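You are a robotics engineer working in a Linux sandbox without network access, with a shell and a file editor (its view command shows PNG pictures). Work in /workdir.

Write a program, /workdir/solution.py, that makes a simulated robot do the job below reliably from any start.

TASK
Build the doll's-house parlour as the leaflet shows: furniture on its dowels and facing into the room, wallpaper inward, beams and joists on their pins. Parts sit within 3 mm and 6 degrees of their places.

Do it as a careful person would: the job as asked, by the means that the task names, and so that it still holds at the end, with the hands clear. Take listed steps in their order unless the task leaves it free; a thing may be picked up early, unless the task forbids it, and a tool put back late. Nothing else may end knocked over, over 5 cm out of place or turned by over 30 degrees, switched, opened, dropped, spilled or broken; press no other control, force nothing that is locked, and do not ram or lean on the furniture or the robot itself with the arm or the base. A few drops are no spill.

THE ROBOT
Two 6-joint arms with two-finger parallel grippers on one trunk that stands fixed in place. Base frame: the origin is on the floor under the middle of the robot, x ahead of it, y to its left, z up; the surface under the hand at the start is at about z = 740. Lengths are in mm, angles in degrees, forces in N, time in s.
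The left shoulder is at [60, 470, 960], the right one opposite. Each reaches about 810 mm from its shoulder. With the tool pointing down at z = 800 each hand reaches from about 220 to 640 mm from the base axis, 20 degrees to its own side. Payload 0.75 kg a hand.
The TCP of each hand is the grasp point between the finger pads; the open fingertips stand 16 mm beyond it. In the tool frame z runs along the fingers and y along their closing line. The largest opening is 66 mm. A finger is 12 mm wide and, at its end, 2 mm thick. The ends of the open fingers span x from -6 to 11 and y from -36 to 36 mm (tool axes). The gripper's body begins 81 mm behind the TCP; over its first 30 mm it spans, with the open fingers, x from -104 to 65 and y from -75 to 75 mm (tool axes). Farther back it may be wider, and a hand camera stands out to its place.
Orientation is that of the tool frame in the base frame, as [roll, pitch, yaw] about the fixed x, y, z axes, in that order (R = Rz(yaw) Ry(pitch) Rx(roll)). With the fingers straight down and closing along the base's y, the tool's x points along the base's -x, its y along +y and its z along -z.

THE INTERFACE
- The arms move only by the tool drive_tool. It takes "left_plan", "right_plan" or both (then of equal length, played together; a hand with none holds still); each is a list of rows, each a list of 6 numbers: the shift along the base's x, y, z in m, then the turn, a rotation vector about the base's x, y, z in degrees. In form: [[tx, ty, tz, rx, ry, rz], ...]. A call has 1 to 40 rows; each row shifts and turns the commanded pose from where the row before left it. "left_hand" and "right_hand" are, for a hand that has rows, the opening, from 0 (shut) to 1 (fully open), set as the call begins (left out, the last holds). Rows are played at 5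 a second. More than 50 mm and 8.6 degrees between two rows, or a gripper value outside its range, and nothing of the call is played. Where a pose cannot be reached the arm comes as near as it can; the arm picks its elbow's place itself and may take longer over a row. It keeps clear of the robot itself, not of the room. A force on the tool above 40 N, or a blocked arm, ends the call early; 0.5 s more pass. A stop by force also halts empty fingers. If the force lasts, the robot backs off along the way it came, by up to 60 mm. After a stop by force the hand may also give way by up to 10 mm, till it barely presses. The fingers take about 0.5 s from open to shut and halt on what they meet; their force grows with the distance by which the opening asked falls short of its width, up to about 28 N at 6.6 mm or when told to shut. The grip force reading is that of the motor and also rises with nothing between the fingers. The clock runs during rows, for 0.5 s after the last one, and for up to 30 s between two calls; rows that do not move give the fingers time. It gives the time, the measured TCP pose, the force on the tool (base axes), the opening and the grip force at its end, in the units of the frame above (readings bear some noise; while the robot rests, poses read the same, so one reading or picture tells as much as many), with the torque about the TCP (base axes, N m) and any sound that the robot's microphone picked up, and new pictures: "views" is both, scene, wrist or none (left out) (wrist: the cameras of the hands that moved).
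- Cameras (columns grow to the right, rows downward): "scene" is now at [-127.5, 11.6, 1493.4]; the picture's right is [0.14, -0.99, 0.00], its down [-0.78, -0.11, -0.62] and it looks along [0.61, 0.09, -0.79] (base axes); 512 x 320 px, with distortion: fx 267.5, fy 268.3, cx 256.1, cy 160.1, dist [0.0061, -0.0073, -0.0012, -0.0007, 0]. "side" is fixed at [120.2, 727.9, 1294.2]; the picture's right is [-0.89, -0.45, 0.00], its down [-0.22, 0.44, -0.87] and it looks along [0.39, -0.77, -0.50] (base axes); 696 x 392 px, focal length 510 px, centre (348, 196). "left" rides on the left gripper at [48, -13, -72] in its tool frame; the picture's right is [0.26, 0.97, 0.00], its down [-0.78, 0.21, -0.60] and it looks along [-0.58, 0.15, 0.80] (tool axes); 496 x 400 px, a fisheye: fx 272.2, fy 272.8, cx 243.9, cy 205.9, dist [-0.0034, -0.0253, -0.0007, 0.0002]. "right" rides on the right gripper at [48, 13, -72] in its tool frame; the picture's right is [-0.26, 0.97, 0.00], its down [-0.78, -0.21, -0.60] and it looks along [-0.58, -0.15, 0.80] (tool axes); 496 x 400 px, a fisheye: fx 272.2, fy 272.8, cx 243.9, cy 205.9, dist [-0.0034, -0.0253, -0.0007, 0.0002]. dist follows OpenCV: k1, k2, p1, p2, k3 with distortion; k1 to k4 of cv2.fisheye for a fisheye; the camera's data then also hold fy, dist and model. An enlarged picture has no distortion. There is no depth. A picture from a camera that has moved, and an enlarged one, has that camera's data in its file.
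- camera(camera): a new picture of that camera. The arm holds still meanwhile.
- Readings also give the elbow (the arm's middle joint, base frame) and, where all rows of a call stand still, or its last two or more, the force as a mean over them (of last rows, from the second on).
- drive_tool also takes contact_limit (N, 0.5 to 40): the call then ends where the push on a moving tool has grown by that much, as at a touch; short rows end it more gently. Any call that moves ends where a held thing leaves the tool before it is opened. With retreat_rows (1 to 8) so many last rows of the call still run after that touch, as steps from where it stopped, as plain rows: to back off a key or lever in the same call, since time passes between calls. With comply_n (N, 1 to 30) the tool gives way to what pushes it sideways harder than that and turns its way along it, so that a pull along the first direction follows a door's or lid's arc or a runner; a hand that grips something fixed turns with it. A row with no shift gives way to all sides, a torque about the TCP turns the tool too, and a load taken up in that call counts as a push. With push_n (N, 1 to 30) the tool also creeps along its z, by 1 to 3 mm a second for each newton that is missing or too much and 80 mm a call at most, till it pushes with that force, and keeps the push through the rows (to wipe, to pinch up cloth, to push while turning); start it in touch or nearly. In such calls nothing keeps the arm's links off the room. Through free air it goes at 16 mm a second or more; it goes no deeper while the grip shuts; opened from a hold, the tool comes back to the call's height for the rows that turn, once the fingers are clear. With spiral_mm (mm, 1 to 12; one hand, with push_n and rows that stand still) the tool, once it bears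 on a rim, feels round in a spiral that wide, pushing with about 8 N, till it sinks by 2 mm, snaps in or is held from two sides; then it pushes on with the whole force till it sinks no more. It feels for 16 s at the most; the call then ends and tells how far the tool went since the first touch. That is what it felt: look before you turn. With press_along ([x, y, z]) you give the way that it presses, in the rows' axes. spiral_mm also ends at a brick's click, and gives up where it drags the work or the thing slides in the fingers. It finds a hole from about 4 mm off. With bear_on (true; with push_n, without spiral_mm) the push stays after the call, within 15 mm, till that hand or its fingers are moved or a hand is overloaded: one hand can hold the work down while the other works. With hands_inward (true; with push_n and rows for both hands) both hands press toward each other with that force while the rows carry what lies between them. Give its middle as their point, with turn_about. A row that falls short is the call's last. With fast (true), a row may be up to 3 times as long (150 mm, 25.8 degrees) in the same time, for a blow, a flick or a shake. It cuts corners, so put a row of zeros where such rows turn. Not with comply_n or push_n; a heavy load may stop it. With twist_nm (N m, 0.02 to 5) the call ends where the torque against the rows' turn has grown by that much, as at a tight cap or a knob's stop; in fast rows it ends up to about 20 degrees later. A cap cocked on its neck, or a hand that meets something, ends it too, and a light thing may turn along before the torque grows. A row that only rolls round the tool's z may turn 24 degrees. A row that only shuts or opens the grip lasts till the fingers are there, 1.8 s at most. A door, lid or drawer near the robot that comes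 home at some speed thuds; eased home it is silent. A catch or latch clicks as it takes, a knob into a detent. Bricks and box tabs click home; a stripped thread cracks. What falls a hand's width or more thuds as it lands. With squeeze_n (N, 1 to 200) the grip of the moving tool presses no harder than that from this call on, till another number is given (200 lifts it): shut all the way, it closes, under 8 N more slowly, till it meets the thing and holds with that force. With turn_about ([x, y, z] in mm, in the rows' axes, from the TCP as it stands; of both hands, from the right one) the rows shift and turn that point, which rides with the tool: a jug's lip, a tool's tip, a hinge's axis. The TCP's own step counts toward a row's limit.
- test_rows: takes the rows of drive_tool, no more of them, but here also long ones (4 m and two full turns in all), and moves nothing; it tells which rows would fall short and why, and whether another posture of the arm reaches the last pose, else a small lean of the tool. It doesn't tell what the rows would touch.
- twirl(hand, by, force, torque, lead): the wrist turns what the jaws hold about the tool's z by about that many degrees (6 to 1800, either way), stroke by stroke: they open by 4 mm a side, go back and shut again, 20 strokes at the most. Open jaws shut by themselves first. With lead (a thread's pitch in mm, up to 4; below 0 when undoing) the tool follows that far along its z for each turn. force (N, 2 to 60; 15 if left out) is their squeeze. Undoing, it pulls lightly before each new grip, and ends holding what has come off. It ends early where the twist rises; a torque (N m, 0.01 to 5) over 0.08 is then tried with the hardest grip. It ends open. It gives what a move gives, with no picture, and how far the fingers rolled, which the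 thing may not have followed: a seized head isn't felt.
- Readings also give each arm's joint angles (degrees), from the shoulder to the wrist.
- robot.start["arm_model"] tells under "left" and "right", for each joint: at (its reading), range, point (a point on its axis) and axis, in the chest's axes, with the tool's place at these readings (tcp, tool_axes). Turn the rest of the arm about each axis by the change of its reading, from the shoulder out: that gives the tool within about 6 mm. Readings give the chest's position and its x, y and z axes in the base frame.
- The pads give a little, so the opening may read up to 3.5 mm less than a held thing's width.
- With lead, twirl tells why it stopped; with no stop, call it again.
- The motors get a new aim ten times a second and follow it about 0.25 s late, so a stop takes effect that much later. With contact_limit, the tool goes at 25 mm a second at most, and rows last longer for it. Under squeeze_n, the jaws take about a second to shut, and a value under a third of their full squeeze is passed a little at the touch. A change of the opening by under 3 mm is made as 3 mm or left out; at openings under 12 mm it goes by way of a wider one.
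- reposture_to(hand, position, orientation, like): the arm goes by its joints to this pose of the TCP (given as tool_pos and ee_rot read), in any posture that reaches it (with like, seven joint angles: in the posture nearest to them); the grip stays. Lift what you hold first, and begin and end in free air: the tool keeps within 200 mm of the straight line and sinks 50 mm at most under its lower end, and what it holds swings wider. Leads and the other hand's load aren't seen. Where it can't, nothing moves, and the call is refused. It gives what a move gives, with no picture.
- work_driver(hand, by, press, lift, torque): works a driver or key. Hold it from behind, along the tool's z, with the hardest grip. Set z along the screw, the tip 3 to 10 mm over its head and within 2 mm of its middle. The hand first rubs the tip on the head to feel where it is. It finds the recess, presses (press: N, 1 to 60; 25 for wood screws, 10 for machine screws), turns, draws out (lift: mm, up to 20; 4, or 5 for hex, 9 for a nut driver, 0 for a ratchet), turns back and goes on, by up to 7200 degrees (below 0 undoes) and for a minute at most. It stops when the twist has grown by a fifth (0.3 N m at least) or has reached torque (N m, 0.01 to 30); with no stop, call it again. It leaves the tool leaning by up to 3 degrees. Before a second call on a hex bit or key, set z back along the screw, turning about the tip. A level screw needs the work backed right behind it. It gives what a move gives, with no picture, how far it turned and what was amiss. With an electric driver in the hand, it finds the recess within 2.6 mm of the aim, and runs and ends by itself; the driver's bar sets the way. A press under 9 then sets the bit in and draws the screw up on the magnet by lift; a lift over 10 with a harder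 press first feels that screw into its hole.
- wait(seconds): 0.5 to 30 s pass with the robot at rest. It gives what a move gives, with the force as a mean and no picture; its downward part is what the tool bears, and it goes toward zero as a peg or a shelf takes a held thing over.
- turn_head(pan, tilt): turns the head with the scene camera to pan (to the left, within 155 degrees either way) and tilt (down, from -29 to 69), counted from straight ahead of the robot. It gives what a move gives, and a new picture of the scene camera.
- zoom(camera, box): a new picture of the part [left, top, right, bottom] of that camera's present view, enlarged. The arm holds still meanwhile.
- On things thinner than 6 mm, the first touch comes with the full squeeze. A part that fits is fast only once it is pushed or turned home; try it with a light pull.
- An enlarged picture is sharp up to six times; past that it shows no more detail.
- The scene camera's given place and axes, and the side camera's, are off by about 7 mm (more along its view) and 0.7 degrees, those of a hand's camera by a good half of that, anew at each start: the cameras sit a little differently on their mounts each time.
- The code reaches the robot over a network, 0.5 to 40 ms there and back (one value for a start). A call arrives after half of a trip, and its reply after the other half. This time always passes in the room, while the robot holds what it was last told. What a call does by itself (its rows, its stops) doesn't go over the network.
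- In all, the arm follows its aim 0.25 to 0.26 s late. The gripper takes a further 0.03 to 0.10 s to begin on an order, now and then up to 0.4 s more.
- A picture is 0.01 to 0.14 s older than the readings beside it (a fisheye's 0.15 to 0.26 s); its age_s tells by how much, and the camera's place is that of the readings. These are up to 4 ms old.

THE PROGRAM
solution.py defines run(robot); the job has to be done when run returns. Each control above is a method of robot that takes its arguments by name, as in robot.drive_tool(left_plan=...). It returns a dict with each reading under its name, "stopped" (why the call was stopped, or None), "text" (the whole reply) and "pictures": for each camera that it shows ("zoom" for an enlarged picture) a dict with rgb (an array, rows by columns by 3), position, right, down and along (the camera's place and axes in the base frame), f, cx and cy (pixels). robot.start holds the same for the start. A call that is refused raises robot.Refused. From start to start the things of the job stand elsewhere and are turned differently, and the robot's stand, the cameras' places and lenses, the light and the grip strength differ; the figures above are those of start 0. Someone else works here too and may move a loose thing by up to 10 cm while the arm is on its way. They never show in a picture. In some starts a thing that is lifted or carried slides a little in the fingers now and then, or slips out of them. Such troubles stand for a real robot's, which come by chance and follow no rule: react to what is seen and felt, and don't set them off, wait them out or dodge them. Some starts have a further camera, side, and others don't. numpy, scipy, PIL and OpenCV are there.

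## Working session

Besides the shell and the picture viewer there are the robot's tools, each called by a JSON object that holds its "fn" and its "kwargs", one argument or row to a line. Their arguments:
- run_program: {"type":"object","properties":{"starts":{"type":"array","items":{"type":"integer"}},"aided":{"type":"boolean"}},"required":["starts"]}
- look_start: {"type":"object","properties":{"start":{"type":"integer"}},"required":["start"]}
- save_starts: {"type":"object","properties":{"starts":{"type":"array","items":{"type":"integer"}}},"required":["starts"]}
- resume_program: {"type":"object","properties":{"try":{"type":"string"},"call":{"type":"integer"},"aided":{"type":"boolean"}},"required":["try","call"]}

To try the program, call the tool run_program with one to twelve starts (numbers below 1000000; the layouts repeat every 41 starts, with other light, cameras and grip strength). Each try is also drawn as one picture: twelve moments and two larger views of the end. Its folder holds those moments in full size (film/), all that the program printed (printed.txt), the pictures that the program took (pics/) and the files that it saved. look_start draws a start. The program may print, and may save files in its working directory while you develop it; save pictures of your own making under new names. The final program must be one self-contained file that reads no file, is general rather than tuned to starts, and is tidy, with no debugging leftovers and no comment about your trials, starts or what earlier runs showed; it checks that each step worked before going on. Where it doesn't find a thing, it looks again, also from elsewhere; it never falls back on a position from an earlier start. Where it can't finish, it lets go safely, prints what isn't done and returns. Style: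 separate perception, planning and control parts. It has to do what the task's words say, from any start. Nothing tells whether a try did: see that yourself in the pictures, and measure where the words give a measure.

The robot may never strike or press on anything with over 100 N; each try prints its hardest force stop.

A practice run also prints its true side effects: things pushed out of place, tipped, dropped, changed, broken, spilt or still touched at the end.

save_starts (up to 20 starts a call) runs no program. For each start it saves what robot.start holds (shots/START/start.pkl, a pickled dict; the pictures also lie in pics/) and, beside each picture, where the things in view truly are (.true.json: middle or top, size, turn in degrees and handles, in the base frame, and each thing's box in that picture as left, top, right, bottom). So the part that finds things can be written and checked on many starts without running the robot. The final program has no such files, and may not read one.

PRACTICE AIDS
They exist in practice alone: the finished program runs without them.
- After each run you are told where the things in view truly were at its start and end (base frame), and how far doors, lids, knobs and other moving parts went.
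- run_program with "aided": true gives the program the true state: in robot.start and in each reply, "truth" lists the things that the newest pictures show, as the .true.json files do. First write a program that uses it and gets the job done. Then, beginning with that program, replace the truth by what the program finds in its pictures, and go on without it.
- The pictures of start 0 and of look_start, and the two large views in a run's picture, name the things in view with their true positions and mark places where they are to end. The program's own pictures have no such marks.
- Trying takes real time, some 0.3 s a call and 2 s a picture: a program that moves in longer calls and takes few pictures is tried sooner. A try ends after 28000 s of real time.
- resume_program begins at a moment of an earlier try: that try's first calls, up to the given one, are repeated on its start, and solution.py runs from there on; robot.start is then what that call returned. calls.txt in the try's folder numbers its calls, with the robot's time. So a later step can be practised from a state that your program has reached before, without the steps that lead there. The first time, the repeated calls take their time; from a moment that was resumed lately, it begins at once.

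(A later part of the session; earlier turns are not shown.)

```bash
cd /workdir; cat src/25_search.py; cat src/27_finder.py
```

```text
# ======================================================================================
# Perception: finding parts wherever and however they lie
# ======================================================================================

def resting_turns(kind):
    """The rotations in which a part can rest on a level surface, one of each set that look alike."""
    shape, kept = SHAPES[kind], np.zeros((0, 3, 3))
    planes = np.unique(ConvexHull(shape.points).equations.round(5), axis=0)
    step = min(np.degrees(9 / shape.radius), 15)
    for plane in sorted(planes, key=lambda p: p[2]):
        height = -plane[:3] @ shape.centre - plane[3]
        slant = np.linalg.norm(np.cross(planes[:, :3], plane[:3]), axis=1)
        margins = -(planes[:, :3] @ (shape.centre + height * plane[:3]) + planes[:, 3])[slant > 0.01] / slant[slant > 0.01]
        if margins.min() > 0.08 * height:
            down = Rotation.align_vectors([-Z], [plane[:3]])[0].as_matrix()
            for yaw in np.linspace(0, 360, 4 * int(90 / step + 1), endpoint=False):
                alike = turn(yaw * Z) @ down @ SYMMETRIES[kind][:, :3, :3]
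                if not (np.einsum("aij,bij->ab", kept, alike) > 1 + 2 * np.cos(np.radians(0.7 * step))).any():
                    kept = np.vstack([kept, alike[:1]])
    return kept


RESTING_TURNS = Book(resting_turns)


def surface(bodies, xy, way=1):
    """Heights at which some bodies are first met from above (or from below); nan where they aren't."""
    eye = np.r_[xy.mean(0), 4000 * way]
    rays = unit(np.c_[xy, np.zeros(len(xy))] - eye)
    hits = Hits(bodies, eye, rays)
    return np.where(hits.body >= 0, eye[2] + hits.distance * rays[:, 2], np.nan)


def settled(shape, at, ground, tipping=0.0):
    """The poses into which a part would sink on the ground; more than one if it is near tipping."""
    corners, centre = apply(at, shape.points), apply(at, shape.centre)
    low, high = corners.min(0), corners.max(0)
    xy = np.array(list(itertools.product(*[np.arange(low[k] + 0.4, high[k], 1.7) for k in (0, 1)])))
    lift = np.nan_to_num(surface(ground, xy), nan=BENCH_TOP) - surface([Body("", shape, at)], xy, -1)
    cloud = np.c_[xy - centre[:2], lift][np.isfinite(lift)]
    planes = ConvexHull(np.vstack([cloud, cloud[::7] - 99 * Z]), qhull_options="QJ").equations
    planes = planes[planes[:, 2] > 0.85]
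    poses = [shifted(at, cloud[:, 2].max() * Z)] if not len(planes) else []
    for offset in tipping * np.array([(0, 0), (1, 0), (-1, 0), (0, 1), (0, -1)] if len(planes) else np.zeros((0, 2))):
        plane = planes[(-(planes[:, :2] @ offset + planes[:, 3]) / planes[:, 2]).argmin()]
        tilt = np.degrees(np.cross(Z, plane[:3])) if plane[2] < 0.9995 else np.zeros(3)
        rest = motion(np.r_[0, 0, -plane[3] / plane[2], tilt], centre) @ at
        if all(np.linalg.norm(gap(rest, other)) > 4 for other in poses):
            poses.append(rest)
    return poses


def on_free_bench(points):
    return (points[..., 0] > BENCH_X[0]) & (points[..., 0] < MAT_X[1] + 28) & (np.abs(points[..., 1]) < BENCH_Y - 30)


def likeness(seen, expected):
    """From 0 to 1: how well tones match, allowing for light and shade."""
    light = np.maximum(np.abs(seen[..., 0] - expected[..., 0] + 0.12) - 0.33, 0) / 0.25
    warmth = seen[..., 1:] - expected[..., 1:]
    return np.exp(-0.5 * (light ** 2 + (warmth[..., 0] / 0.075) ** 2 + ((warmth[..., 1] - warmth[..., 0]) / 0.1) ** 2))


class Evidence:
    """What a view shows beyond the things already known, for trying out guesses at a part's pose."""

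    DIRECTIONS = np.array([(np.cos(a), np.sin(a)) for a in np.arange(8) * np.pi / 8], np.float32)

    def __init__(self, view, known):
        self.view, size = view, tuple(view.size.tolist())
        grid = np.stack(np.meshgrid(*[np.arange(0.5, n, 2) for n in size]), -1)
        hits = Hits(list(known) + view.masks, view.pose[:3, 3], view.rays(grid.reshape(-1, 2)))

        def image(values):
            return cv2.resize(np.float32(values).reshape(*grid.shape[:2], -1), size, interpolation=cv2.INTER_NEAREST)

        tones = tone(cv2.GaussianBlur(view.rgb, (0, 0), 0.9)).astype(np.float32)
        expected = tone(hits.colour)
        misfit = view.sample(grid, tones).reshape(-1, 3) - expected
        on_bench = (hits.albedo == BENCH).all(1) & (hits.normal[:, 2] > 0.9)
        if on_bench.sum() > 300:
            expected[on_bench] += np.median(misfit[on_bench], 0) - view.tint
        self.tones, expected = tones - np.float32(view.tint), image(np.nan_to_num(expected))
        near = [np.roll(expected, shift, (0, 1)) for shift in ((0, 0), (2, 0), (-2, 0), (0, 2), (0, -2))]
        self.explained = np.max([likeness(self.tones, tones) for tones in near], 0)
        self.shaded = np.maximum(self.explained, 0.6 * likeness(self.tones, expected + np.float32((-0.6, 0.01, 0.02))))
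        self.depth = image(np.where(hits.trust > 0, hits.distance, 0) * view.inside(grid.reshape(-1, 2)))
        self.searched = image((hits.body >= 0) & (hits.trust > 0) & on_free_bench(self.at_height(grid.reshape(-1, 2), BENCH_TOP)))
        self.known_edges = cv2.dilate(np.float32(np.abs(cv2.Laplacian(expected, -1)).max(2) > 0.1), np.ones((5, 5)))
        slopes = np.stack([cv2.Sobel(tones * np.float32((1, 1.5, 1)), -1, *order) for order in ((1, 0), (0, 1))], -1) / 8
        power = ((slopes @ self.DIRECTIONS.T) ** 2).sum(2)
        total = (slopes ** 2).sum((2, 3))[..., None] + 1e-9
        self.edges = np.float32((power / total) ** 3 * total / (total + 0.035 ** 2) * (1 - 0.4 * self.known_edges[..., None]))
        self.widened, self.gains = {}, {}

    def _scale(self, point):
        return self.view.focal[0] / np.linalg.norm(point - self.view.pose[:3, 3])

    def at_height(self, pixels, height):
        rays, eye = self.view.rays(pixels), self.view.pose[:3, 3]
        return eye + rays * (height - eye[2]) / np.minimum(rays[..., 2:], -0.05)

    def spots(self, shape, count):
        """(Strength, point) where something of a part's colours shows that nothing known accounts for."""
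        colours = np.unique(shape.colours, axis=0)
        fits = np.max([likeness(self.tones, tone(c * shade)) for c in colours for shade in (1, SHADE)], 0)
        busy = cv2.blur(self.edges.max(2) * (1 - self.known_edges), (5, 5))
        strange = np.maximum(1 - self.shaded, 1.5 * np.maximum(busy - 0.25, 0)) * self.searched
        scale = self._scale(self.at_height(self.view.size / 2, 0))
        heat, found = cv2.GaussianBlur(np.float32(fits * strange), (0, 0), 9 * scale), []
        for _ in range(count):
            _, strength, _, pixel = cv2.minMaxLoc(heat)
            found.append((strength, self.at_height(pixel, 10)))
            cv2.circle(heat, pixel, int(0.9 * shape.radius * scale), 0, -1)
        return found

    def test(self, shape, at, reach=0.0, step=1.0):
        """The best (score, pose) of a part moved across the view by up to reach mm, at steps of that size."""
        view, body = self.view, Body("", shape, at)
        scale, corners = self._scale(body.middle), view.project(apply(at, shape.points))
        if not view.inside(corners, -reach * scale).any() or corners.min() < -2000:
            return 0.0, at
        pitch = shape.radius / 11
        outline = Outline(view, [body], (), max(pitch * scale, 2), 160)
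        inner = np.stack(np.meshgrid(*[np.arange(a, b, pitch * scale) for a, b in zip(corners.min(0), corners.max(0))]), -1).reshape(-1, 2)
        hits = Hits([body], view.pose[:3, 3], view.rays(inner))
        inner, distance, colours, normals = (values[hits.body == 0] for values in (inner, hits.distance, hits.colour, hits.normal))
        steps = np.arange(-(reach // step), reach // step + 1) * step * scale
        shifts = np.stack(np.meshgrid(steps, steps), -1).reshape(-1, 1, 2)
        width = 2 * int(0.6 * step * scale + 0.7) + 1
        if width not in self.widened:
            self.widened[width] = cv2.dilate(self.edges, np.ones((width, width)))

        def look(pixels, distances):
            columns, rows = np.clip(np.rint(pixels + shifts), 0, view.size - 1).astype(int).transpose(2, 0, 1)
            return rows, columns, self.depth[rows, columns] > distances - 6 - 0.7 * min(reach, 20)

        rows, columns, seen = look(inner, distance)
        tones, level = self.tones[rows, columns], normals[:, 2] > 0.9
        alike = likeness(tones, np.float32(tone(colours)))
        for glare in (40, 100) if view.fisheye else ():
            alike[:, level] = np.maximum(alike[:, level], 0.8 * likeness(tones[:, level], np.float32(tone(colours[level] + glare))))
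        gain = alike - np.maximum(self.shaded[rows, columns], 0.35)
        colour = (gain * seen).sum(1)
        rows, columns, seen = look(outline.pixels, outline.distance)
        edges = self.widened[width][rows, columns, np.abs(outline.across @ self.DIRECTIONS.T).argmax(1)]
        scores = (colour + 1.6 * ((edges - 0.22 - 0.012 * width) * seen) @ np.sqrt(outline.trust)) / 100
        pixel = view.project(body.middle) + shifts[scores.argmax(), 0]
        return scores.max(), shifted(at, self.at_height(pixel, body.middle[2]) - body.middle) if reach else at

    def cover(self, kind, poses, near):
        """For many poses of a wall near some point: the share of it that shows where nothing known does, less what doesn't show."""
        view, (spots, palette, colours) = self.view, FACES[kind]
        if kind not in self.gains:
            tones = cv2.GaussianBlur(self.tones, (0, 0), np.clip(1.5 * self._scale(near), 0.5, 3))
            alike = [np.max([likeness(tones, tone(colour * shade)) for shade in (1, 0.6, 0.33)], 0) for colour in palette]
            self.gains[kind] = np.float32(alike - np.maximum(self.shaded, 0.35))
        points = spots @ poses[:, :3, :3].transpose(0, 2, 1) + poses[:, None, :3, 3]
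        sight = view.pose[:3, 3] - points
        distance = np.linalg.norm(sight, axis=2)
        facing = (sight @ poses[:, :3, 1, None])[..., 0] / distance
        columns, rows = np.clip(np.rint(view.project(points)), 0, view.size - 1).astype(int).transpose(2, 0, 1)
        size = np.abs(facing) * np.minimum(np.linalg.norm(view.pose[:3, 3] - near) / distance, 1.3) ** 2
        gain = self.gains[kind][np.where(facing > 0, *colours), rows, columns]
        return (gain * size * (self.depth[rows, columns] > distance - 6)).mean(1)

    def guesses(self, kind, spot, ground):
        """The few likeliest poses of a part about some point, each resting on the ground."""
        shape, eye = SHAPES[kind], self.view.pose[:3, 3]
        level = np.nan_to_num(surface(ground, spot[None, :2]), nan=BENCH_TOP)[0].clip(BENCH_TOP, FLOOR_TOP)
        tried = []
        for R in RESTING_TURNS[kind]:
            middle = self.at_height(self.view.project(spot), level + (R @ shape.middle)[2] - (shape.points @ R[2]).min())
            tried.append(self.test(shape, pose(middle - R @ shape.middle, R), 0.75 * shape.radius, max(shape.radius / 18, 2)))
        tried = [self.test(shape, at, shape.radius / 7, 1.2) for _, at in sorted(tried, key=lambda t: -t[0])[:30]]
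        found = []
        for _, at in sorted(tried, key=lambda t: -t[0])[:9]:
            for _ in range(2):
                middle = apply(at, shape.middle)
                rise = apply(settled(shape, at, ground)[0], shape.middle)[2] - middle[2]
                at = shifted(at, (eye - middle) * np.clip(rise, -15, 15) / (eye - middle)[2])
            for rest in settled(shape, at, ground, 6):
                found += [self.test(shape, turned, 4, 1) for turned in
                          (motion(np.r_[0, 0, 0, angle * Z], apply(rest, shape.middle)) @ rest for angle in np.array([-1, 0, 1]) * 170 / shape.radius)]
        return distinct(kind, [(score + 0.15 * (lean_of(at) < 25), at) for score, at in found
                               if on_free_bench(apply(at, shape.middle))], 5)


def wall_faces(kind):
    """Spots spread over a wall, its colours, and which of them each spot has on the back and on the front."""
    body = Body(kind, SHAPES[kind])
    spots = np.array([(x, 0, z) for x in body.shape.high[0] * np.linspace(-0.92, 0.92, 12) for z in np.linspace(5, WALL_HEIGHT - 5, 10)])
    seen = [Hits([body], eye, unit(spots - eye)).albedo for eye in (body.middle + 4000 * Y, body.middle - 4000 * Y)]
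    palette, colours = np.unique(np.vstack(seen), axis=0, return_inverse=True)
    return spots, palette, colours.reshape(2, -1)


FACES = Book(wall_faces)


def wall_guesses(kind, evidences, near, ground):
    """The few likeliest (score, pose) of a wall near a point. It may lean on anything, so all turns are tried and bred."""
    random, spots, middle = np.random.default_rng(0), FACES[kind][0] * (1.06, 1, 1), SHAPES[kind].middle
    steps, upward = np.arange(-240, 241, 4), evidences[0].view.pose[:3, 3] - near
    heights = np.nan_to_num(surface(ground, near[:2] + np.array(list(itertools.product(steps, steps)))), nan=BENCH_TOP)
    heights = np.float32(heights).reshape(len(steps), -1)
    lowest, highest = (sift(heights, np.ones((5, 5))) for sift in (cv2.erode, cv2.dilate))

    def rest_and_score(turns, places):
        points = (spots - middle) @ turns.transpose(0, 2, 1) + places[:, None]
        cell = tuple(np.clip(np.rint((points - near)[..., :2] / 4) + 60, 0, 120).astype(int).transpose(2, 0, 1))
        rise = np.maximum((lowest[cell] - points[..., 2]).max(1), 0) + np.minimum((highest[cell] + 8 - points[..., 2]).max(1), 0)
        poses = np.tile(np.eye(4), (len(turns), 1, 1))
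        poses[:, :3, :3], poses[:, :3, 3] = turns, places + np.outer(rise, upward / max(upward[2], 50)) - turns @ middle
        return poses, sum(evidence.cover(kind, poses, near) for evidence in evidences)

    poses, scores = rest_and_score(Rotation.random(5000, random_state=0).as_matrix(), near + random.normal(size=(5000, 3)) * (25, 25, 0))
    for count, step in zip(np.geomspace(300, 16, 20).astype(int), np.geomspace(12, 1.2, 20)):
        poses = poses[varied(poses @ pose(middle), -scores, count, 6)]
        changes = random.normal(size=(len(poses), 14, 6)) * step * (np.arange(14) > 0)[:, None]
        turns = Rotation.from_rotvec(changes[..., 3:].reshape(-1, 3), degrees=True).as_matrix() @ np.repeat(poses[:, :3, :3], 14, 0)
        poses, scores = rest_and_score(turns, ((poses @ np.r_[middle, 1])[:, None, :3] + changes[..., :3]).reshape(-1, 3))
        best = scores.reshape(-1, 14).argmax(1) + np.arange(0, len(scores), 14)
        poses, scores = poses[best], scores[best]
    return distinct(kind, zip(scores, poses), 5)


def difference(kind, A, B):
    """How far a part's corners lie apart at two poses, its symmetries allowed for."""
    shape = SHAPES[kind]
    corners = np.c_[brick(*zip(shape.low, shape.high)), np.ones(8)].T
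    return np.linalg.norm(A @ corners - B @ SYMMETRIES[kind] @ corners, axis=1).max(1).min()


def distinct(kind, scored, count):
    """The best of some (score, pose) that differ from each other."""
    kept = []
    for score, at in sorted(scored, key=lambda entry: -entry[0]):
        if len(kept) < count and all(difference(kind, at, other) > 7 for _, other in kept):
            kept.append((score, at))
    return kept


STANDING = spread_of((2.5, 2.5, 0.7), (1, 2, 4))
SEATED = spread_of((1, 1, 2), 1.5)
WALLS, TIMBERS = ("door wall", "window wall", "long wall"), ("beam", "joist")

# What each slot of the racks and rails may hold, in the order in which the head sees them.
SLOTS = ([[("post", upright(-145, y, 14, -90))] for y in (194, 246, 298, 350)]
         + [[(kind, upright(x, 272, 0, yaw)) for yaw in (-90, 90) for kind in WALLS] for x in (-45, 25, 95)]
         + [[(kind, upright(x, -275, 7.8, -90))] for kind, x in (("joist", -37), ("joist", 6), ("beam", 54), ("beam", 102))])
RACK_DEPTHS = {"post": 11, **dict.fromkeys(WALLS, 17.3)}

# The parts of the kit, those first that are least easily taken for others.
INVENTORY = {"long wall": 1, "door wall": 1, "window wall": 1, "table": 1, "fireplace": 1, "beam": 2,
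             "post": 4, "clock": 1, "armchair": 1, "joist": 2, "dresser": 1}


def flipped(shape, at):
    """The poses of a part turned over or about, in which it may look much the same."""
    return [at @ motion(np.r_[0, 0, 0, 180 * axis], shape.middle) for axis in (X, Y, Z)]


def rarity(at):
    """What speaks against a pose: parts mostly stand, sometimes lie, and seldom stand on their heads."""
    return 8 * (lean_of(at) > 25) + 30 * (lean_of(at) > 150)


class Sighting:
    """What a Fit says of a part: that it shows clearly, or is absent, or (hidden, or faint) neither."""

    def __init__(self, fit):
        self.clear = fit is not None and fit.backing > 4 and fit.share > 0.55
        self.absent = fit is not None and (fit.backing < -3 or fit.backing > 4 and fit.share < 0.4)


class Finder:
    """Finds the parts, and notices when one has gone from where it was."""

    SURE, LIKELY = 1.1, 0.45

    def __init__(self, world, eyes):
        self.world, self.eyes = world, eyes

    def missing(self):
        return [kind for kind, count in INVENTORY.items()
                for _ in range(count - sum(part.name == kind for part in self.world.parts))]

    def overview(self):
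        return [self.eyes.from_head(brick((-240, 150), ys, (0, 60))) for ys in ((-650, -100), (-270, 270), (100, 650))]

    def _fit_best(self, part, views, guesses):
        """Fit a part at some (bonus, pose, doubt), and leave it at the best if the views back that. Returns its Fit."""
        before, fitted = part.pose, []
        for bonus, part.pose, doubt in guesses:
            at, fit = self.eyes.try_fit(part, views, doubt)
            if fit:
                fitted.append((bonus + fit.worth, at, fit))
        _, at, fit = max(fitted, key=lambda entry: entry[0], default=(0, before, None))
        self.world.put(part, at if fit and fit.backing > 4 else before)
        return fit

    def locate(self, part, views, doubt, rivals=(), flips=False):
        """Measure a part. Returns a Sighting.

        Some rivals, as (pose, doubt), are tried too, and so is the part turned about or over,
        if flips are asked for and one of them looks likelier.
        """
        guesses = [(12, part.pose, doubt)] + [(0, *rival) for rival in rivals]
        if flips:
            evidence, poses = [Evidence(view, self.world.besides(part)) for view in views], [part.pose] + flipped(part.shape, part.pose)
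            scores = [sum(e.test(part.shape, at, 3, 1.4)[0] for e in evidence) for at in poses]
            guesses += [(0, at, STANDING) for score, at in zip(scores, poses) if score > scores[0] + 0.15]
        return Sighting(self._fit_best(part, views, guesses))

    def _adopt(self, evidence, kind, poses):
        """Take a part into the world at the best of some poses, if the picture backs it well enough."""
        part = Part(kind, poses[0])
        poses = poses + [twin for at in poses if lean_of(at) > 150 for twin in flipped(part.shape, at)[:2]]
        guesses = [(40 * evidence.test(part.shape, at, 2, 1)[0] - rarity(at), at, STANDING) for at in poses]
        fit = self._fit_best(part, [evidence.view], guesses)
        if not fit or fit.backing < 8 or evidence.test(part.shape, part.pose)[0] < self.LIKELY:
            return None
        self.world.parts.append(part)
        return part

    def check_slots(self):
        racks, rails = (self.eyes.from_head(brick(*span)) for span in (((-165, 100), (175, 370), (0, 120)), ((-50, 120), (-390, -160), (0, 20))))
        for slot in SLOTS:
            tried = {kind: [] for kind, _ in slot if kind in self.missing()}
            if not tried or not self.world.vacant(slot[0][1]):
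                continue
            evidence = Evidence(racks if slot[0][1][1, 3] > 0 else rails, self.world.besides())
            for kind, at in slot:
                ways = itertools.product(range(-96, 97, 12), (-8, -4, 0, 4, 8)) if kind in TIMBERS else [(0, 0)]
                if kind in tried:
                    tried[kind] += [evidence.test(SHAPES[kind], at @ upright(along, 0, 0, yaw), 8, 1.5) for along, yaw in ways]
            kind = max(tried, key=lambda k: max(score for score, _ in tried[k]))
            poses = [at for _, at in distinct(kind, tried[kind], 2)]
            if kind in TIMBERS:
                poses += [rest for at in poses for rest in settled(SHAPES[kind], at, self.world.fixtures, 12)]
            self._adopt(evidence, kind, poses)

    def search(self, kind, views):
        """Look for one part in some views, and take it into the world if it is found."""
        shape, ground = SHAPES[kind], self.world.besides()
        spots = [(*spot, evidence) for evidence in (Evidence(view, ground) for view in views) for spot in evidence.spots(shape, 4)]
        tried, best = [], (0, None, None)
        for strength, spot, evidence in sorted(spots, key=lambda s: -s[0]):
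            if len(tried) < 5 and best[0] < self.SURE and strength > 0.12 and all(np.linalg.norm(spot - s) > 0.45 * shape.radius for s in tried):
                tried.append(spot)
                guesses = evidence.guesses(kind, spot, ground)
                if guesses and guesses[0][0] > best[0]:
                    best = guesses[0][0], guesses, evidence
        score, guesses, evidence = best
        if score < 0.6 * self.LIKELY:
            return None
        middle = apply(guesses[0][1], shape.middle)
        if not evidence.view.fisheye:
            evidence = Evidence(self.eyes.from_head(middle + np.array(brick(*[both(shape.radius)] * 3))), ground)
        if score < self.SURE:
            guesses = distinct(kind, guesses + evidence.guesses(kind, middle, ground), 7)
        return self._adopt(evidence, kind, [at for _, at in guesses])

    def find_missing(self, views):
        found = [self.search(kind, views) for kind in self.missing()]
        return [part for part in found if part]

    def gone(self, parts, views):
        """Those of some parts that the views show gone from where they were, or out of their places."""
        fits = [self.eyes.try_fit(part, views, SEATED if part.place else STANDING / 3) for part in parts]
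        return [part for part, (at, fit) in zip(parts, fits)
                if fit and fit.size > 18 and (fit.backing < -3 or fit.backing > 4 and part.place and not part.place.suits(at, 1.5))]
```

```bash
cd /workdir; cat src/44_job.py src/45_slide.py
```

```text
# ======================================================================================
# Control: handling one part
# ======================================================================================

class Handler:
    """Picks a part up, passes it from hand to hand and sets it, checking each stage by sight."""

    # How a part may have slid in the fingers, as (angle, drop): the likely ways, and the others.
    SLIDES = ([(0, 0), (-13, 2), (13, 2), (0, 7), (-13, 7), (13, 7)],
              [(0, 16), (0, 26), *itertools.product((-28, 28, -44, 44, -62, 62), (0, 12))])

    def __init__(self, world, planner, eyes, finder, mover):
        self.world, self.planner, self.eyes, self.finder, self.mover = world, planner, eyes, finder, mover

    def _lose(self, part):
        self.world.forget(part)
        return Trouble(f"the {part.name} is not where it was")

    def _head_view(self, part):
        return self.eyes.from_head(part.corners)

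    def _in_fingers(self, part, at, slide):
        """Covariance of a held part's pose, given how far it may have slid along the pads."""
        tool = self.world.tool(part.holder)
        axes = np.kron(np.eye(2), tool[:3, :3])
        local = spread_of((slide, 0.65, slide), (1.3, 1.5 * slide, 1.3))
        return repivot(axes @ local @ axes.T, apply(tool, PAD), apply(at, part.shape.middle))

    def _rolled(self, part):
        """The poses of a part that was held by two edges, and has rolled so that the pads bear on its faces."""
        closing, pads = part.hold.grasp[:3, 1], apply(part.hold.grasp, PAD)
        skew = np.degrees(np.arctan2(closing[1], closing[0])) % 90
        if not 8 < skew < 82 or abs(closing[2]) > 0.5 or part.hold.hand.opening > part.hold.width - 3:
            return []
        return [part.pose @ motion(np.r_[0, 0, 0, angle * Z], pads) for angle in (skew, skew - 90)]

    def watch(self, part, reply=None, helped=False, extra=()):
        """Measure how a part lies in the fingers, maybe with the help of the other hand's camera. Returns the views."""
        hand = part.holder
        if not part.hold.gripping:
            raise Trouble(f"the {part.name} has slipped from the fingers")
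        views = [self.eyes.from_hand(hand, reply), self._head_view(part), *extra]
        if helped:
            views.append(self.eyes.from_hand(self.world.other(hand)))
        tool, thoughts = self.world.tool(hand), [part.pose] + self._rolled(part)
        closing, pads = tool[:3, 1], apply(tool, PAD)
        for slides in self.SLIDES:
            rivals = [motion(np.r_[drop * (closing[2] * closing - Z), angle * closing], pads) @ thought
                      for angle, drop in slides for thought in thoughts]
            sighting = self.finder.locate(part, views, self._in_fingers(part, part.pose, 0.9),
                                          [(at, self._in_fingers(part, at, 3.5)) for at in rivals], slides is self.SLIDES[-1])
            if sighting.clear:
                break
        if sighting.absent:
            raise Trouble(f"the {part.name} does not show in the {hand.name} hand")
        if hand.opening < part.hold.width - 4.5:
            part.hold.width = hand.opening + 1
        return views

    def _check_approach(self, part, view):
        """Make sure that a part and its neighbours are still where they were, before the fingers go among them."""
        near = [p for p in self.world.loose() if np.linalg.norm(p.middle - part.middle) < 130 + p.shape.radius]
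        gone = self.finder.gone(near, [view, self.eyes.from_head(np.vstack([p.corners for p in near]))])
        for moved_part in gone:
            self.world.forget(moved_part)
        if gone:
            raise Trouble(f"the {gone[0].name} has been moved")

    def _close_on(self, part, hold):
        """Bring the open fingers round a part, by sight, and shut them."""
        hand, mover, grasp, planned = hold.hand, self.mover, hold.approach, part.pose
        reply = mover.travel(hand, part.pose @ grasp @ pose(-STAND_OFF * Z), hold.gape, look=True,
                             check=None if part.holder else lambda view: self._check_approach(part, view))
        views = [self.eyes.from_hand(hand, reply)]
        if part.holder:
            doubt = spread_of(2.5, 2.5)
            self.watch(part, extra=views)
        else:
            doubt = STANDING
            if self.finder.locate(part, views + [self._head_view(part)], doubt, flips=True).absent:
                raise self._lose(part)
        if np.linalg.norm(gap(planned @ grasp, part.pose @ grasp) * (1, 1, 1, 0.7, 0.7, 0.7)) > 11:
            raise Trouble(f"the {part.name} lies otherwise than was thought")
        for back, share in ((14, 0.3), *[(0, 0.15)] * 4):
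            self.finder.locate(part, [self.eyes.from_hand(hand, mover.glide(hand, part.pose @ grasp @ pose(-back * Z), look=True))], doubt * share)
            reached = inverse(part.pose) @ self.world.tool(hand)
            off = apply(inverse(grasp) @ reached, PAD) - PAD
            gripped = reached @ pose(-off[1] * Y) @ inverse(grasp) @ hold.grasp
            loss = weakness_of(part.name, gripped[None], hold.width)[0] - hold.weakness
            if (np.abs(off) < (1.8, 1.3, 1.8)).all() and loss < 2:
                break
        if abs(off[1]) < 5 and loss < 3 and mover.shut(hold):
            return
        self.planner.failures[hand].append(part.pose @ grasp)
        mover.open_to(hand, hold.gape)
        mover.glide(hand, self.world.tool(hand) @ pose(-STAND_OFF * Z))
        raise Trouble(f"the fingers missed the {part.name}")

    def _take(self, part, hold):
        """Shut the fingers on a part, and reckon that the pads square and centre it."""
        self._close_on(part, hold)
        grip = inverse(self.world.tool(hold.hand)) @ part.pose @ hold.approach @ inverse(hold.grasp)
        square = motion(np.r_[0, 0, 0, np.degrees(np.cross(grip[:3, :3] @ hold.grasp[:3, 1], Y))], PAD) @ grip
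        grip = shifted(square, -apply(square, apply(hold.grasp, PAD))[1] * Y)
        part.hold = Hold(hold.hand, inverse(grip), hold.width, hold.weakness)
        self.world.refresh()

    def pick(self, part, hold):
        """Take a part and lift it clear."""
        self._take(part, hold)
        rise = max(self.planner.way_out(part), LIFT)
        low, high = (shifted(self.world.tool(hold.hand), up * Z) for up in (rise - 14, rise))
        self.watch(part, self.mover.glide(hold.hand, low, high @ pose(-4 * Z), step=4, free=False, look=True))

    def pass_over(self, part, hold, meeting):
        giver = part.hold
        self.mover.travel(giver.hand, meeting @ giver.grasp)
        self._take(part, hold)
        self.mover.open_to(giver.hand, giver.opening - 4)
        self.mover.glide(giver.hand, self.world.tool(giver.hand) @ pose(-45 * Z), step=7)
        self.watch(part, helped=True)
        self.mover.rest(giver.hand)

    def lift_out(self, part):
        """Raise a held part clear of whatever it is in."""
        start, rise = part.pose, self.planner.way_out(part)
        for left in np.arange(0, rise, 20)[::-1]:
            self.mover.carry(part, shifted(start, (rise - left) * Z), free=False)

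    def _hover(self, part, place):
        """Bring a held part over its place, and see how it lies in the fingers. Returns its Landing and the views."""
        for _ in range(3):
            landing = self.planner.landing(part, place)
            if landing is None:
                break
            hover = landing.at(place.entry + HOVER + 8)
            views = self.watch(part, self.mover.travel(part.holder, hover @ part.hold.grasp, look=True))
            if difference(part.name, part.pose, hover) < 5:
                return landing, views
        raise Trouble(f"the {part.name} has shifted in the fingers")

    def _let_go(self, part, rest):
        """Open the fingers and draw them back. Returns what the hand then sees."""
        hand = part.holder
        self.mover.release(part.hold)
        tool, part.hold, part.pose = self.world.tool(hand), None, rest
        reply = self.mover.glide(hand, shifted(tool, Z) @ pose(-14 * Z), shifted(tool, 4 * Z) @ pose(-36 * Z), look=True)
        return self.eyes.from_hand(hand, reply)

    def put_down(self, part, place):
        landing, _ = self._hover(part, place)
        self.mover.carry(part, landing.seat, step=4, press=3)
        if self.finder.locate(part, [self._let_go(part, landing.seat), self._head_view(part)], STANDING).absent:
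            raise self._lose(part)

    def set_down(self, part):
        """Lower a held part, turned as it is, onto a free spot of the mat."""
        rest = self.planner.free_spot(part)
        if rest is None:
            raise Trouble(f"there is no room to set the {part.name} down")
        self.mover.travel(part.holder, shifted(rest, 15 * Z) @ part.hold.grasp)
        self.mover.carry(part, rest, step=4, press=2)
        self._let_go(part, rest)

    def lay_aside(self, part):
        """Put a held part in its rack, or else on the mat; but not a wall, which would fall flat there."""
        plan = self.planner.racking(part)
        if plan:
            self.bring(part, plan.place, plan)
            self.world.unseat(part)
        elif part.name in WALLS:
            raise Trouble(f"there is no way back to the rack for the {part.name}")
        else:
            self.set_down(part)

    def _post_watcher(self, part, place, landing, views):
        """Send the free hand to where its camera best shows a held part's foot over its place."""
        watcher = self.world.other(part.holder)
        tools = [landing.at(height) @ part.hold.grasp @ pose(-back * Z)
                 for height, back in ((landing.early, 0), (landing.early, 30), (place.entry, 0))]
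        vantages = self.planner.vantages(watcher, apply(landing.at(place.entry + 12), (0, 0, part.shape.low[2])), tools)
        if vantages:
            self.mover.travel(watcher, self.eyes.best_vantage(watcher, vantages, part, views), FULL_OPENING)

    def _engage(self, part, landing):
        """Centre a part just over what takes it, and feel it in. Returns whether it has sunk.

        Posts tip over with whatever rubs their tops, so a wall can only be tried straight.
        """
        mover, entry = self.mover, landing.entry

        def sunk():
            return landing.height_of(part) < entry - min(entry / 2, 4)

        hover = landing.at(entry + HOVER)
        self.watch(part, mover.carry(part, hover, look=True), helped=True)
        if difference(part.name, part.pose, hover) > 9:
            raise Trouble(f"the {part.name} has shifted in the fingers")
        mover.centre(part, landing.at(entry + HOVER - 1), 0.8)
        mover.carry(part, landing.at(entry - 2), step=3, press=5.5)
        for radii in ((0.8, 3), (3, 5.5)):
            if not sunk() and part.name not in WALLS:
                mover.circle(part, landing.at(entry - 2), radii)
        return sunk()

    def _lower(self, part, landing):
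        """Lower an engaged part by stages, and wriggle it where it sticks. Returns whether it is seen to be down."""
        mover, stalls = self.mover, 0

        def astray(limit):
            goal = landing.at(landing.height_of(part))
            return np.linalg.norm(apply(goal, part.feet) - apply(part.pose, part.feet), axis=1).max() > limit

        for stage in itertools.count():
            aim = max(landing.height_of(part) - (14 if stage else 8), landing.early)
            limit, press, last = aim + (4 if aim else 2), 0 if aim else 3 + 3 * stalls, aim == landing.early
            mover.carry(part, landing.at(aim), free=False, press=press)
            if not stage or last or landing.height_of(part) > limit:
                self.watch(part, helped=True)
            if last and landing.height_of(part) <= limit and not astray(7.5):
                mover.centre(part, landing.at(landing.height_of(part)), 1.5, free=False, press=press)
            stuck = landing.height_of(part) > limit
            stalls += stuck
            if astray(7.5) or stalls == 3:
                return False
            if stuck:
                mover.circle(part, landing.at(landing.height_of(part) - 1), (0.8, 3))
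            elif last:
                return not astray(5.5)

    def fit(self, part, place):
        landing, views = self._hover(part, place)
        self._post_watcher(part, place, landing, views)
        self.watch(part, helped=True)
        grasp = part.hold.grasp
        for _ in range(8 if part.name in WALLS else 4):
            if self._engage(part, landing) and self._lower(part, landing):
                break
            self.lift_out(part)
            if np.linalg.norm(gap(grasp, part.hold.grasp)) > 9:
                raise Trouble(f"the {part.name} has shifted in the fingers")
        else:
            self.planner.failures[part.holder].append(landing.seat @ part.hold.grasp)
            raise Trouble(f"the {part.name} does not go in")
        watcher = self.world.other(part.holder)
        views = [self._let_go(part, landing.seat), self.eyes.from_hand(watcher), self._head_view(part)]
        hung = [(shifted(landing.seat, rise * Z), SEATED) for rise in np.arange(6, landing.early + 7, 6)]
        if self.finder.locate(part, views, SEATED, hung, flips=True).absent:
            raise self._lose(part)
        if not place.takes(part):
            raise Trouble(f"the {part.name} does not sit right")

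    def inspect(self, part):
        """Measure a part that lies free, with the head and each free hand from its best vantage. Returns a Sighting."""
        world, views = self.world, [self._head_view(part)]
        for hand in world.hands:
            vantages = [] if world.load(hand) else self.planner.vantages(hand, part.middle, [world.tool(world.other(hand))])
            if vantages:
                with contextlib.suppress(Trouble):
                    vantage = self.eyes.best_vantage(hand, vantages, part, views)
                    views.append(self.eyes.from_hand(hand, self.mover.travel(hand, vantage, FULL_OPENING, look=True)))
                    self.mover.rest(hand)
        return self.finder.locate(part, views, SEATED, [(part.pose, 3 * SEATED + STANDING)])

    def bring(self, part, place, plan):
        for _ in range(9):
            if not part.holder:
                self.pick(part, plan.holds[0])
            elif len(plan.holds) > 1:
                self.pass_over(part, plan.holds[1], plan.meetings[0])
            elif plan.place is not place:
                self.put_down(part, plan.place)
            else:
                return self.fit(part, place)
            plan = self.planner.plan(part, place)
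            if plan is None:
                break
        raise Trouble(f"no way to bring the {part.name} to its place")


# ======================================================================================
# Control: sliding the mat
# ======================================================================================

class Slider:
    """Slides the mat over the bench, with one hand on the post rack and one on a rail."""

    def __init__(self, world, planner, eyes, mover):
        self.world, self.planner, self.eyes, self.mover = world, planner, eyes, mover

    def _way_to(self, draw):
        """The motion that leaves the mat drawn in by some mm from its home, and how far that moves the posts."""
        M, posts = self.world.bench.pose @ pose(-draw * X), np.c_[SOCKETS, np.zeros(4)]
        return M, np.linalg.norm(apply(M, posts) - posts, axis=1).max()

    def _take(self, hold):
        hand, mover = hold.hand, self.mover
        self.eyes.from_hand(hand, mover.travel(hand, hold.grasp @ pose(-STAND_OFF * Z), hold.opening, look=True))
        self.eyes.from_hand(hand, mover.glide(hand, hold.grasp @ pose(-14 * Z), look=True))
        for _ in range(3):
            if np.linalg.norm(gap(hold.grasp, self.world.tool(hand))[:3]) > 1.5:
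                mover.glide(hand, hold.grasp)
        if not mover.shut(hold):
            self.planner.failures[hand].append(hold.grasp)
            raise Trouble(f"the {hand.name} hand found no hold on the mat")

    def _tow(self, draw):
        """The arms are soft, so their aims run ahead, step by step, till the mat is seen to have arrived."""
        world, hands = self.world, self.world.hands
        aims = [hand.q for hand in hands]
        for tolerance in np.linspace(0.5, 1.8, 24) + 4 * (draw > 0):
            M, left = self._way_to(draw)
            if left < tolerance:
                return
            step, tools = blend(np.eye(4), M, min(0.8, 15 / left)), np.array([world.tool(hand) for hand in hands])
            ways = {hand: np.linspace(aim, aim + world.reckoning.readings(hand.side, step @ tool) - hand.q, 5)[1:]
                    for hand, aim, tool in zip(hands, aims, tools)}
            aims = [way[-1] for way in ways.values()]
            drive(ways, free=False)
            self.eyes.shift_kit(level_motion(tools[:, :3, 3], np.array([world.tool(hand)[:3, 3] for hand in hands])))
            if not self.eyes.follow_kit():
                raise Trouble("the mat does not show where the hands have taken it")
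            if any(np.linalg.norm(gap(hand.read_tool, forward(hand.side, aim))[:3]) > 60 for hand, aim in zip(hands, aims)):
                raise Trouble("the mat does not slide")
        raise Trouble("the mat does not come to its place")

    def _let_go(self, holds):
        """Take the spring out of the arms, and open their fingers."""
        drive({hold.hand: [hold.hand.q] for hold in holds}, free=False, settle=0)
        for hold in holds:
            self.mover.release(hold)

    def slide(self, draw):
        M, left = self._way_to(draw)
        if left < 2.2 + 6 * (draw > 0):
            return
        holds, taken = [self.planner.towing(hand, M) for hand in self.world.hands], []
        if not all(holds):
            raise Trouble("the mat cannot be taken hold of")
        try:
            for hold in holds:
                taken.append(hold)
                self._take(hold)
            self._tow(draw)
        finally:
            self._let_go(taken)
        for hold in holds:
            self.mover.glide(hold.hand, self.world.tool(hold.hand) @ pose(-STAND_OFF * Z))
            self.mover.rest(hold.hand)
```

```bash
cd /workdir; cat src/46_build.py src/26_eyes.py
```

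```text
# ======================================================================================
# Control: the job as a whole
# ======================================================================================

def looking(side, x, y, z, heading, tilt):
    """A tool pose in the kit frame, given as for the left hand, that points down and somewhat inward."""
    return pose((x, y * side, z), turn(-heading * side * Z) @ turn(-tilt * Y) @ np.diag([-1.0, 1, -1]))


class Builder:
    """Follows the leaflet step by step, and recovers from what goes wrong."""

    ATTEMPTS = 10
    LOOKOUTS = [(-75, 75, 230, 30, 25), (-130, 250, 230, 0, 15), (-130, 450, 200, 0, 15), (-30, 300, 250, 0, 35),
                (-170, 60, 200, 60, 5), (20, 150, 260, 60, 35)]

    def __init__(self, world, eyes):
        self.world, self.eyes = world, eyes
        self.planner, self.finder = Planner(world), Finder(world, eyes)
        self.mover = Mover(world, self.planner, eyes)
        self.handler = Handler(world, self.planner, eyes, self.finder, self.mover)
        self.slider = Slider(world, self.planner, eyes, self.mover)

    def _look_from(self, hand, lookout, opening=FULL_OPENING):
        """Take a hand to a lookout, or as near to it from its own side as it can go."""
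        for retreat in (0, 50, 100, 150):
            tool = shifted(looking(hand.side, *lookout), retreat * np.array([-0.2, hand.side, 0]))
            if self.planner.comfortable(hand, tool):
                with contextlib.suppress(Trouble):
                    return self.mover.travel(hand, tool, opening, look=True)
        raise Trouble(f"the {hand.name} hand cannot reach its lookout")

    def _warm_up(self, hand):
        """Let a hand see its own fingers and the floor from two sides, to learn its errors."""
        replies = [self._look_from(hand, (-75, 75, 200, 30, 25))]
        replies += [self.mover.open_to(hand, opening, look=True) for opening in (40, 18)]
        self.eyes.calibrate(hand, replies)
        self.eyes.from_hand(hand, replies[-1])
        with contextlib.suppress(Trouble):
            self.eyes.from_hand(hand, self._look_from(hand, (-100, 130, 210, 70, 35), 50))
        self.mover.rest(hand)

    def prepare(self):
        self.eyes.calibrate_head()
        self.finder.check_slots()
        self.finder.find_missing(self.finder.overview())
        for hand in self.world.hands:
            self._warm_up(hand)
        if self.finder.missing():
            self._seek_by_hand()

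    def _seek_by_hand(self):
        for hand in self.world.hands:
            for lookout in self.LOOKOUTS:
                if self.finder.missing() and not self.world.load(hand):
                    with contextlib.suppress(Trouble):
                        self.finder.find_missing([self.eyes.from_hand(hand, self._look_from(hand, lookout))])
            self.mover.make_way()

    def _seek(self):
        """Look for the parts that are missing: with the head, and then with the hands."""
        if self.finder.missing():
            self.finder.check_slots()
            self.finder.find_missing(self.finder.overview())
        if self.finder.missing():
            self._seek_by_hand()

    def _take_stock(self):
        """Forget the parts that the head sees gone. Those that were set get a closer look first."""
        parts = [part for part in self.world.parts if not part.holder]
        bands = [[part for part in parts if np.clip(round(part.middle[1] / 280), -1, 1) == band] for band in (-1, 0, 1)]
        for group in filter(None, bands):
            for part in self.finder.gone(group, [self.eyes.from_head(np.vstack([p.corners for p in group]))]):
                if not part.place or self.handler.inspect(part).absent:
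                    self.world.forget(part)
                elif not part.place.suits(part.pose, 1.3):
                    self.world.unseat(part)

    def _is_filled(self, place):
        """Whether a closer look shows that some part lies in a place after all."""
        for part in self.world.loose():
            if part.name == place.kind and place.suits(part.pose, 3):
                if self.handler.inspect(part).absent:
                    self.world.forget(part)
                elif place.takes(part):
                    return True
        return False

    def _review(self):
        """See what the hands still hold, take them out of the way, and find what has gone astray."""
        self.eyes.follow_kit()
        for part in self.world.held():
            if part.hold.gripping:
                self.handler.lift_out(part)
            else:
                self.world.forget(part)
        for hand in self.world.hands:
            if hand.pinching and not self.world.load(hand):
                self.mover.open_to(hand, hand.opening + 10)
        self.mover.make_way()
        self._take_stock()
        self._seek()

    def _choose(self, place, step):
        """The best (part, plan) for a place, with an eye to a twin place that is still to be filled."""
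        parts = ([part for part in self.world.parts if part.holder and part.name == place.kind]
                 or [part for part in self.world.loose() if part.name == place.kind])
        twins = [other for other in step if other is not place and other.kind == place.kind and not other.part]
        options = []
        for part in parts:
            plan = self.planner.plan(part, place)
            if plan:
                onward = self.planner.plan(parts[part is parts[0]], twins[0]) if len(parts) == 2 == len(twins) + 1 else plan
                options.append((plan.cost + (onward.cost if onward else 40), part, plan))
        if not options:
            raise Trouble(f"no way to bring a {place.kind} to its place" if parts else f"no {place.kind} was found")
        return min(options, key=lambda option: option[0])[1:]

    def _fill(self, place, step, afresh):
        """One try at a place. A part in the hand is laid aside if it is the wrong one, or to begin afresh."""
        for part in self.world.held():
            if afresh or part.name != place.kind:
                self.handler.lay_aside(part)
                self._review()
        if not self._is_filled(place):
            part, plan = self._choose(place, step)
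            self.handler.bring(part, place, plan)

    def _assemble(self, steps):
        """Fill the first open place, again and again, until a last look shows none. Returns whether it came to that."""
        tries = {place: 0 for step in steps for place in step}
        while True:
            try:
                self._review()
            except MISHAPS as mishap:
                print(f"While looking round: {mishap}")
            place, step = next(((place, step) for step in steps for place in step if not place.part), (None, None))
            if place is None or tries[place] >= self.ATTEMPTS:
                return place is None
            tries[place] += 1
            try:
                self._fill(place, step, tries[place] % 3 == 0)
            except MISHAPS as mishap:
                print(f"At the {place.kind}: {mishap}")

    def _free_hands(self):
        for put_away in (self.handler.lay_aside, self.handler.set_down):
            for part in self.world.held():
                with contextlib.suppress(*MISHAPS):
                    put_away(part)

    def _slide(self, draw):
        self._free_hands()
        for attempt in range(0 if self.world.held() else 3):
            try:
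                if attempt:
                    self._review()
                return self.slider.slide(draw)
            except MISHAPS as mishap:
                print(f"While sliding the mat: {mishap}")

    def build(self, steps):
        """Furnish the room, raise the rest with the mat drawn near, and look it all over with the mat back home."""
        self._assemble(steps[:2])
        self._slide(self.planner.handy_draw())
        if self._assemble(steps):
            self._slide(0)
            self._assemble(steps)

    def withdraw(self):
        """Set down whatever is still held, leave the mat at home, and take the hands clear."""
        self._slide(0)
        with contextlib.suppress(*MISHAPS):
            self.mover.make_way()


def set_up(robot):
    """Move the arms out of the head's view, and find the kit."""
    link = Link(robot)
    hands = [Hand(link, name) for name in SIDES]
    link.listeners += [hand.read for hand in hands]
    for hand in hands:
        hand.swing_to(backward(hand.side, rest_pose(hand.side)))
    for pan, tilt in ((0, 46), (0, 54), (-20, 46), (20, 46), (0, 36)):
        view = View(link.call("turn_head", pan=pan, tilt=tilt)["pictures"]["scene"])
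        kit = find_kit(view)
        if kit is not None:
            world = World(kit, hands)
            link.listeners.append(world.refresh)
            return Builder(world, Eyes(link, world, view))
    raise Trouble("the kit was not found")


def run(robot):
    steps, builder = leaflet_steps(), None
    try:
        builder = set_up(robot)
        builder.prepare()
        builder.build(steps)
    except MISHAPS as mishap:
        print(f"Stopped: {mishap}")
    if builder:
        builder.withdraw()
    undone = [place.kind for step in steps for place in step if not place.part]
    print("Not in place: " + ", ".join(undone) if undone else "The parlour is built.")


class Eyes:
    """Takes pictures, and corrects the world by them."""

    def __init__(self, link, world, head_view):
        self.link, self.world, self.head_view = link, world, head_view
        self.head_view.doubt = repivot(spread_of((1, 1, 2), 0.15), np.zeros(3), head_view.pose[:3, 3])
        self.mounts, self.lenses = {}, {}

    def calibrate(self, hand, replies):
        """Find how a hand's camera sits on it, from pictures of its fingers at several openings."""
        views = [View(reply["pictures"][hand.name]) for reply in replies]
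        given = inverse(hand.read_tool) @ views[-1].read_pose
        fingers = [[Body("finger", FINGERS[s], pose((0, s * reply[hand.name + "_opening"] / 2, 0))) for s in (-1, 1)]
                   for reply in replies]
        for view, pair in zip(views, fingers):
            view.pose = given
            view.balance(pair)

        def move(M):
            for view in views:
                view.pose = inverse(M) @ view.pose

        fit = align(lambda: [Outline(v, f, (), 3) for v, f in zip(views, fingers)], move, given[:3, 3], spread_of(4, 0.4), 6)
        good = fit is not None and fit.share > 0.4
        self.mounts[hand], self.lenses[hand] = views[0].pose if good else given, views[0]
        return good

    def _settle(self, view, doubt, others, carried=()):
        """Correct a view's pose by the fixtures in it. Returns the Fit, or None if they don't show."""
        before, view.doubt = view.pose, doubt
        view.balance([*FIXTURES, *others, *carried])
        fit = locate_camera(view, FIXTURES, others, doubt, carried)
        if fit is None or fit.count < 20 or fit.share < 0.3:
            view.pose = before
            return None
        view.doubt = np.linalg.inv(np.linalg.inv(doubt) + fit.information / 4)
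        return fit

    def from_hand(self, hand, reply=None):
        """A view from a hand's camera; this also corrects the reckoning of that arm."""
        world = self.world
        view = View((reply or self.link.call("camera", camera=hand.name))["pictures"][hand.name])
        view.pose = before = world.tool(hand) @ self.mounts[hand]
        load, pivot = world.load(hand), before[:3, 3]
        carried = world.finger_masks(hand) + ([Body(load.name, load.shape, load.pose)] if load else [])
        others = world.besides(load, *FIXTURES) + world.arm_masks(world.other(hand))
        fit = self._settle(view, world.reckoning.doubt(hand.side, hand.q, pivot), others, carried)
        if fit:
            world.reckoning.learn(hand.side, hand.q, pivot, gap(before, view.pose), fit.information / 8)
            world.refresh()
        view.masks = world.finger_masks(hand) + world.arm_masks(world.other(hand))
        return view

    def _zoom(self, points):
        head, world = self.head_view, self.world
        pixels = head.project(points)
        half = max((np.ptp(pixels, axis=0) / 2 + 12) / head.size).clip(0.5 / 5.5, 0.5) * head.size
        middle = np.clip((pixels.min(0) + pixels.max(0)) / 2, half, head.size - half)
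        frame = np.rint(np.r_[middle - half, middle + half]).astype(int).tolist()
        view = View(self.link.call("zoom", camera="scene", box=frame)["pictures"]["zoom"])
        view.pose = head.pose @ inverse(head.read_pose) @ view.read_pose
        view.masks = [mask for hand in world.hands for mask in world.arm_masks(hand)]
        return view

    def from_head(self, points):
        """An enlarged view from the head, of the region round some points."""
        view = self._zoom(points)
        self._settle(view, self.head_view.doubt, self.world.besides(*FIXTURES) + view.masks)
        return view

    def calibrate_head(self):
        view = self.from_head(MAT_CORNERS)
        self.head_view.pose = view.pose @ inverse(view.read_pose) @ self.head_view.read_pose

    def shift_kit(self, M):
        self.world.shift_kit(M)
        self.head_view.pose = inverse(M) @ self.head_view.pose

    def follow_kit(self):
        """Measure how far the mat has slid on the bench. Returns whether it was found."""
        view = self._zoom(MAT_CORNERS)
        before, others = view.pose, self.world.besides(*FIXTURES) + view.masks
        for spread in (2.5, 16):
            doubt = repivot(spread_of((spread, spread, 0.02), (0.005, 0.005, spread / 6)), np.zeros(3), before[:3, 3])
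            view.pose = before
            fit = self._settle(view, doubt, others)
            if fit and fit.share > 0.6:
                self.shift_kit(upright(*(before @ inverse(view.pose))[:2, 3], 0, yaw_of(before @ inverse(view.pose))))
                return True
        return False

    def _outline(self, view, part):
        return Outline(view, [part], self.world.besides(part) + view.masks, 3.0, 500, 0.04)

    def try_fit(self, part, views, doubt):
        """Fit a part to some views, without changing it. Returns the pose, and the Fit unless the part is hidden."""
        before, pivot = part.pose, part.middle

        def move(M):
            part.pose = M @ part.pose

        fit = align(lambda: [self._outline(view, part) for view in views], move, pivot, doubt,
                    slack_of=lambda view: view.slack(pivot))
        after, part.pose = part.pose, before
        return after, fit

    def _information(self, view, part):
        """What a view would tell of a part's pose, as an inverse covariance about its middle."""
        outline = self._outline(view, part)
        J = outline.jacobian(part.middle)
        gram = (J.T * outline.trust * np.clip(np.nan_to_num(np.abs(outline.step).max(1), nan=0.2) / 0.5, 0, 1) ** 2) @ J / 2
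        return np.linalg.inv(np.eye(6) + gram @ view.slack(part.middle)) @ gram

    def best_vantage(self, hand, vantages, part, views):
        """Of some (cost, tool pose), the pose from which a hand's camera adds most to the views of a part's foot."""
        world, feet = self.world, apply(part.pose, part.feet)
        known = np.linalg.inv(spread_of(2, 2)) + sum(self._information(view, part) for view in views)

        def blur(vantage):
            cost, tool = vantage
            view, fingers = copy.copy(self.lenses[hand]), world.finger_masks(hand, tool)
            view.pose, view.masks = tool @ self.mounts[hand], fingers + world.arm_masks(world.other(hand))
            J = Outline(view, FIXTURES, world.besides(*FIXTURES) + view.masks, 16, 150).jacobian(view.pose[:3, 3])
            view.doubt = np.linalg.inv(np.linalg.inv(spread_of(1, 0.25)) + J.T @ J / 3)
            doubt = np.linalg.inv(known + self._information(view, part))
            return sum(np.sqrt(np.diag(repivot(doubt, part.middle, foot))[:3] @ (1, 1, 0.4)) for foot in feet) + 0.03 * cost

        return min(vantages, key=blur)[1]
```

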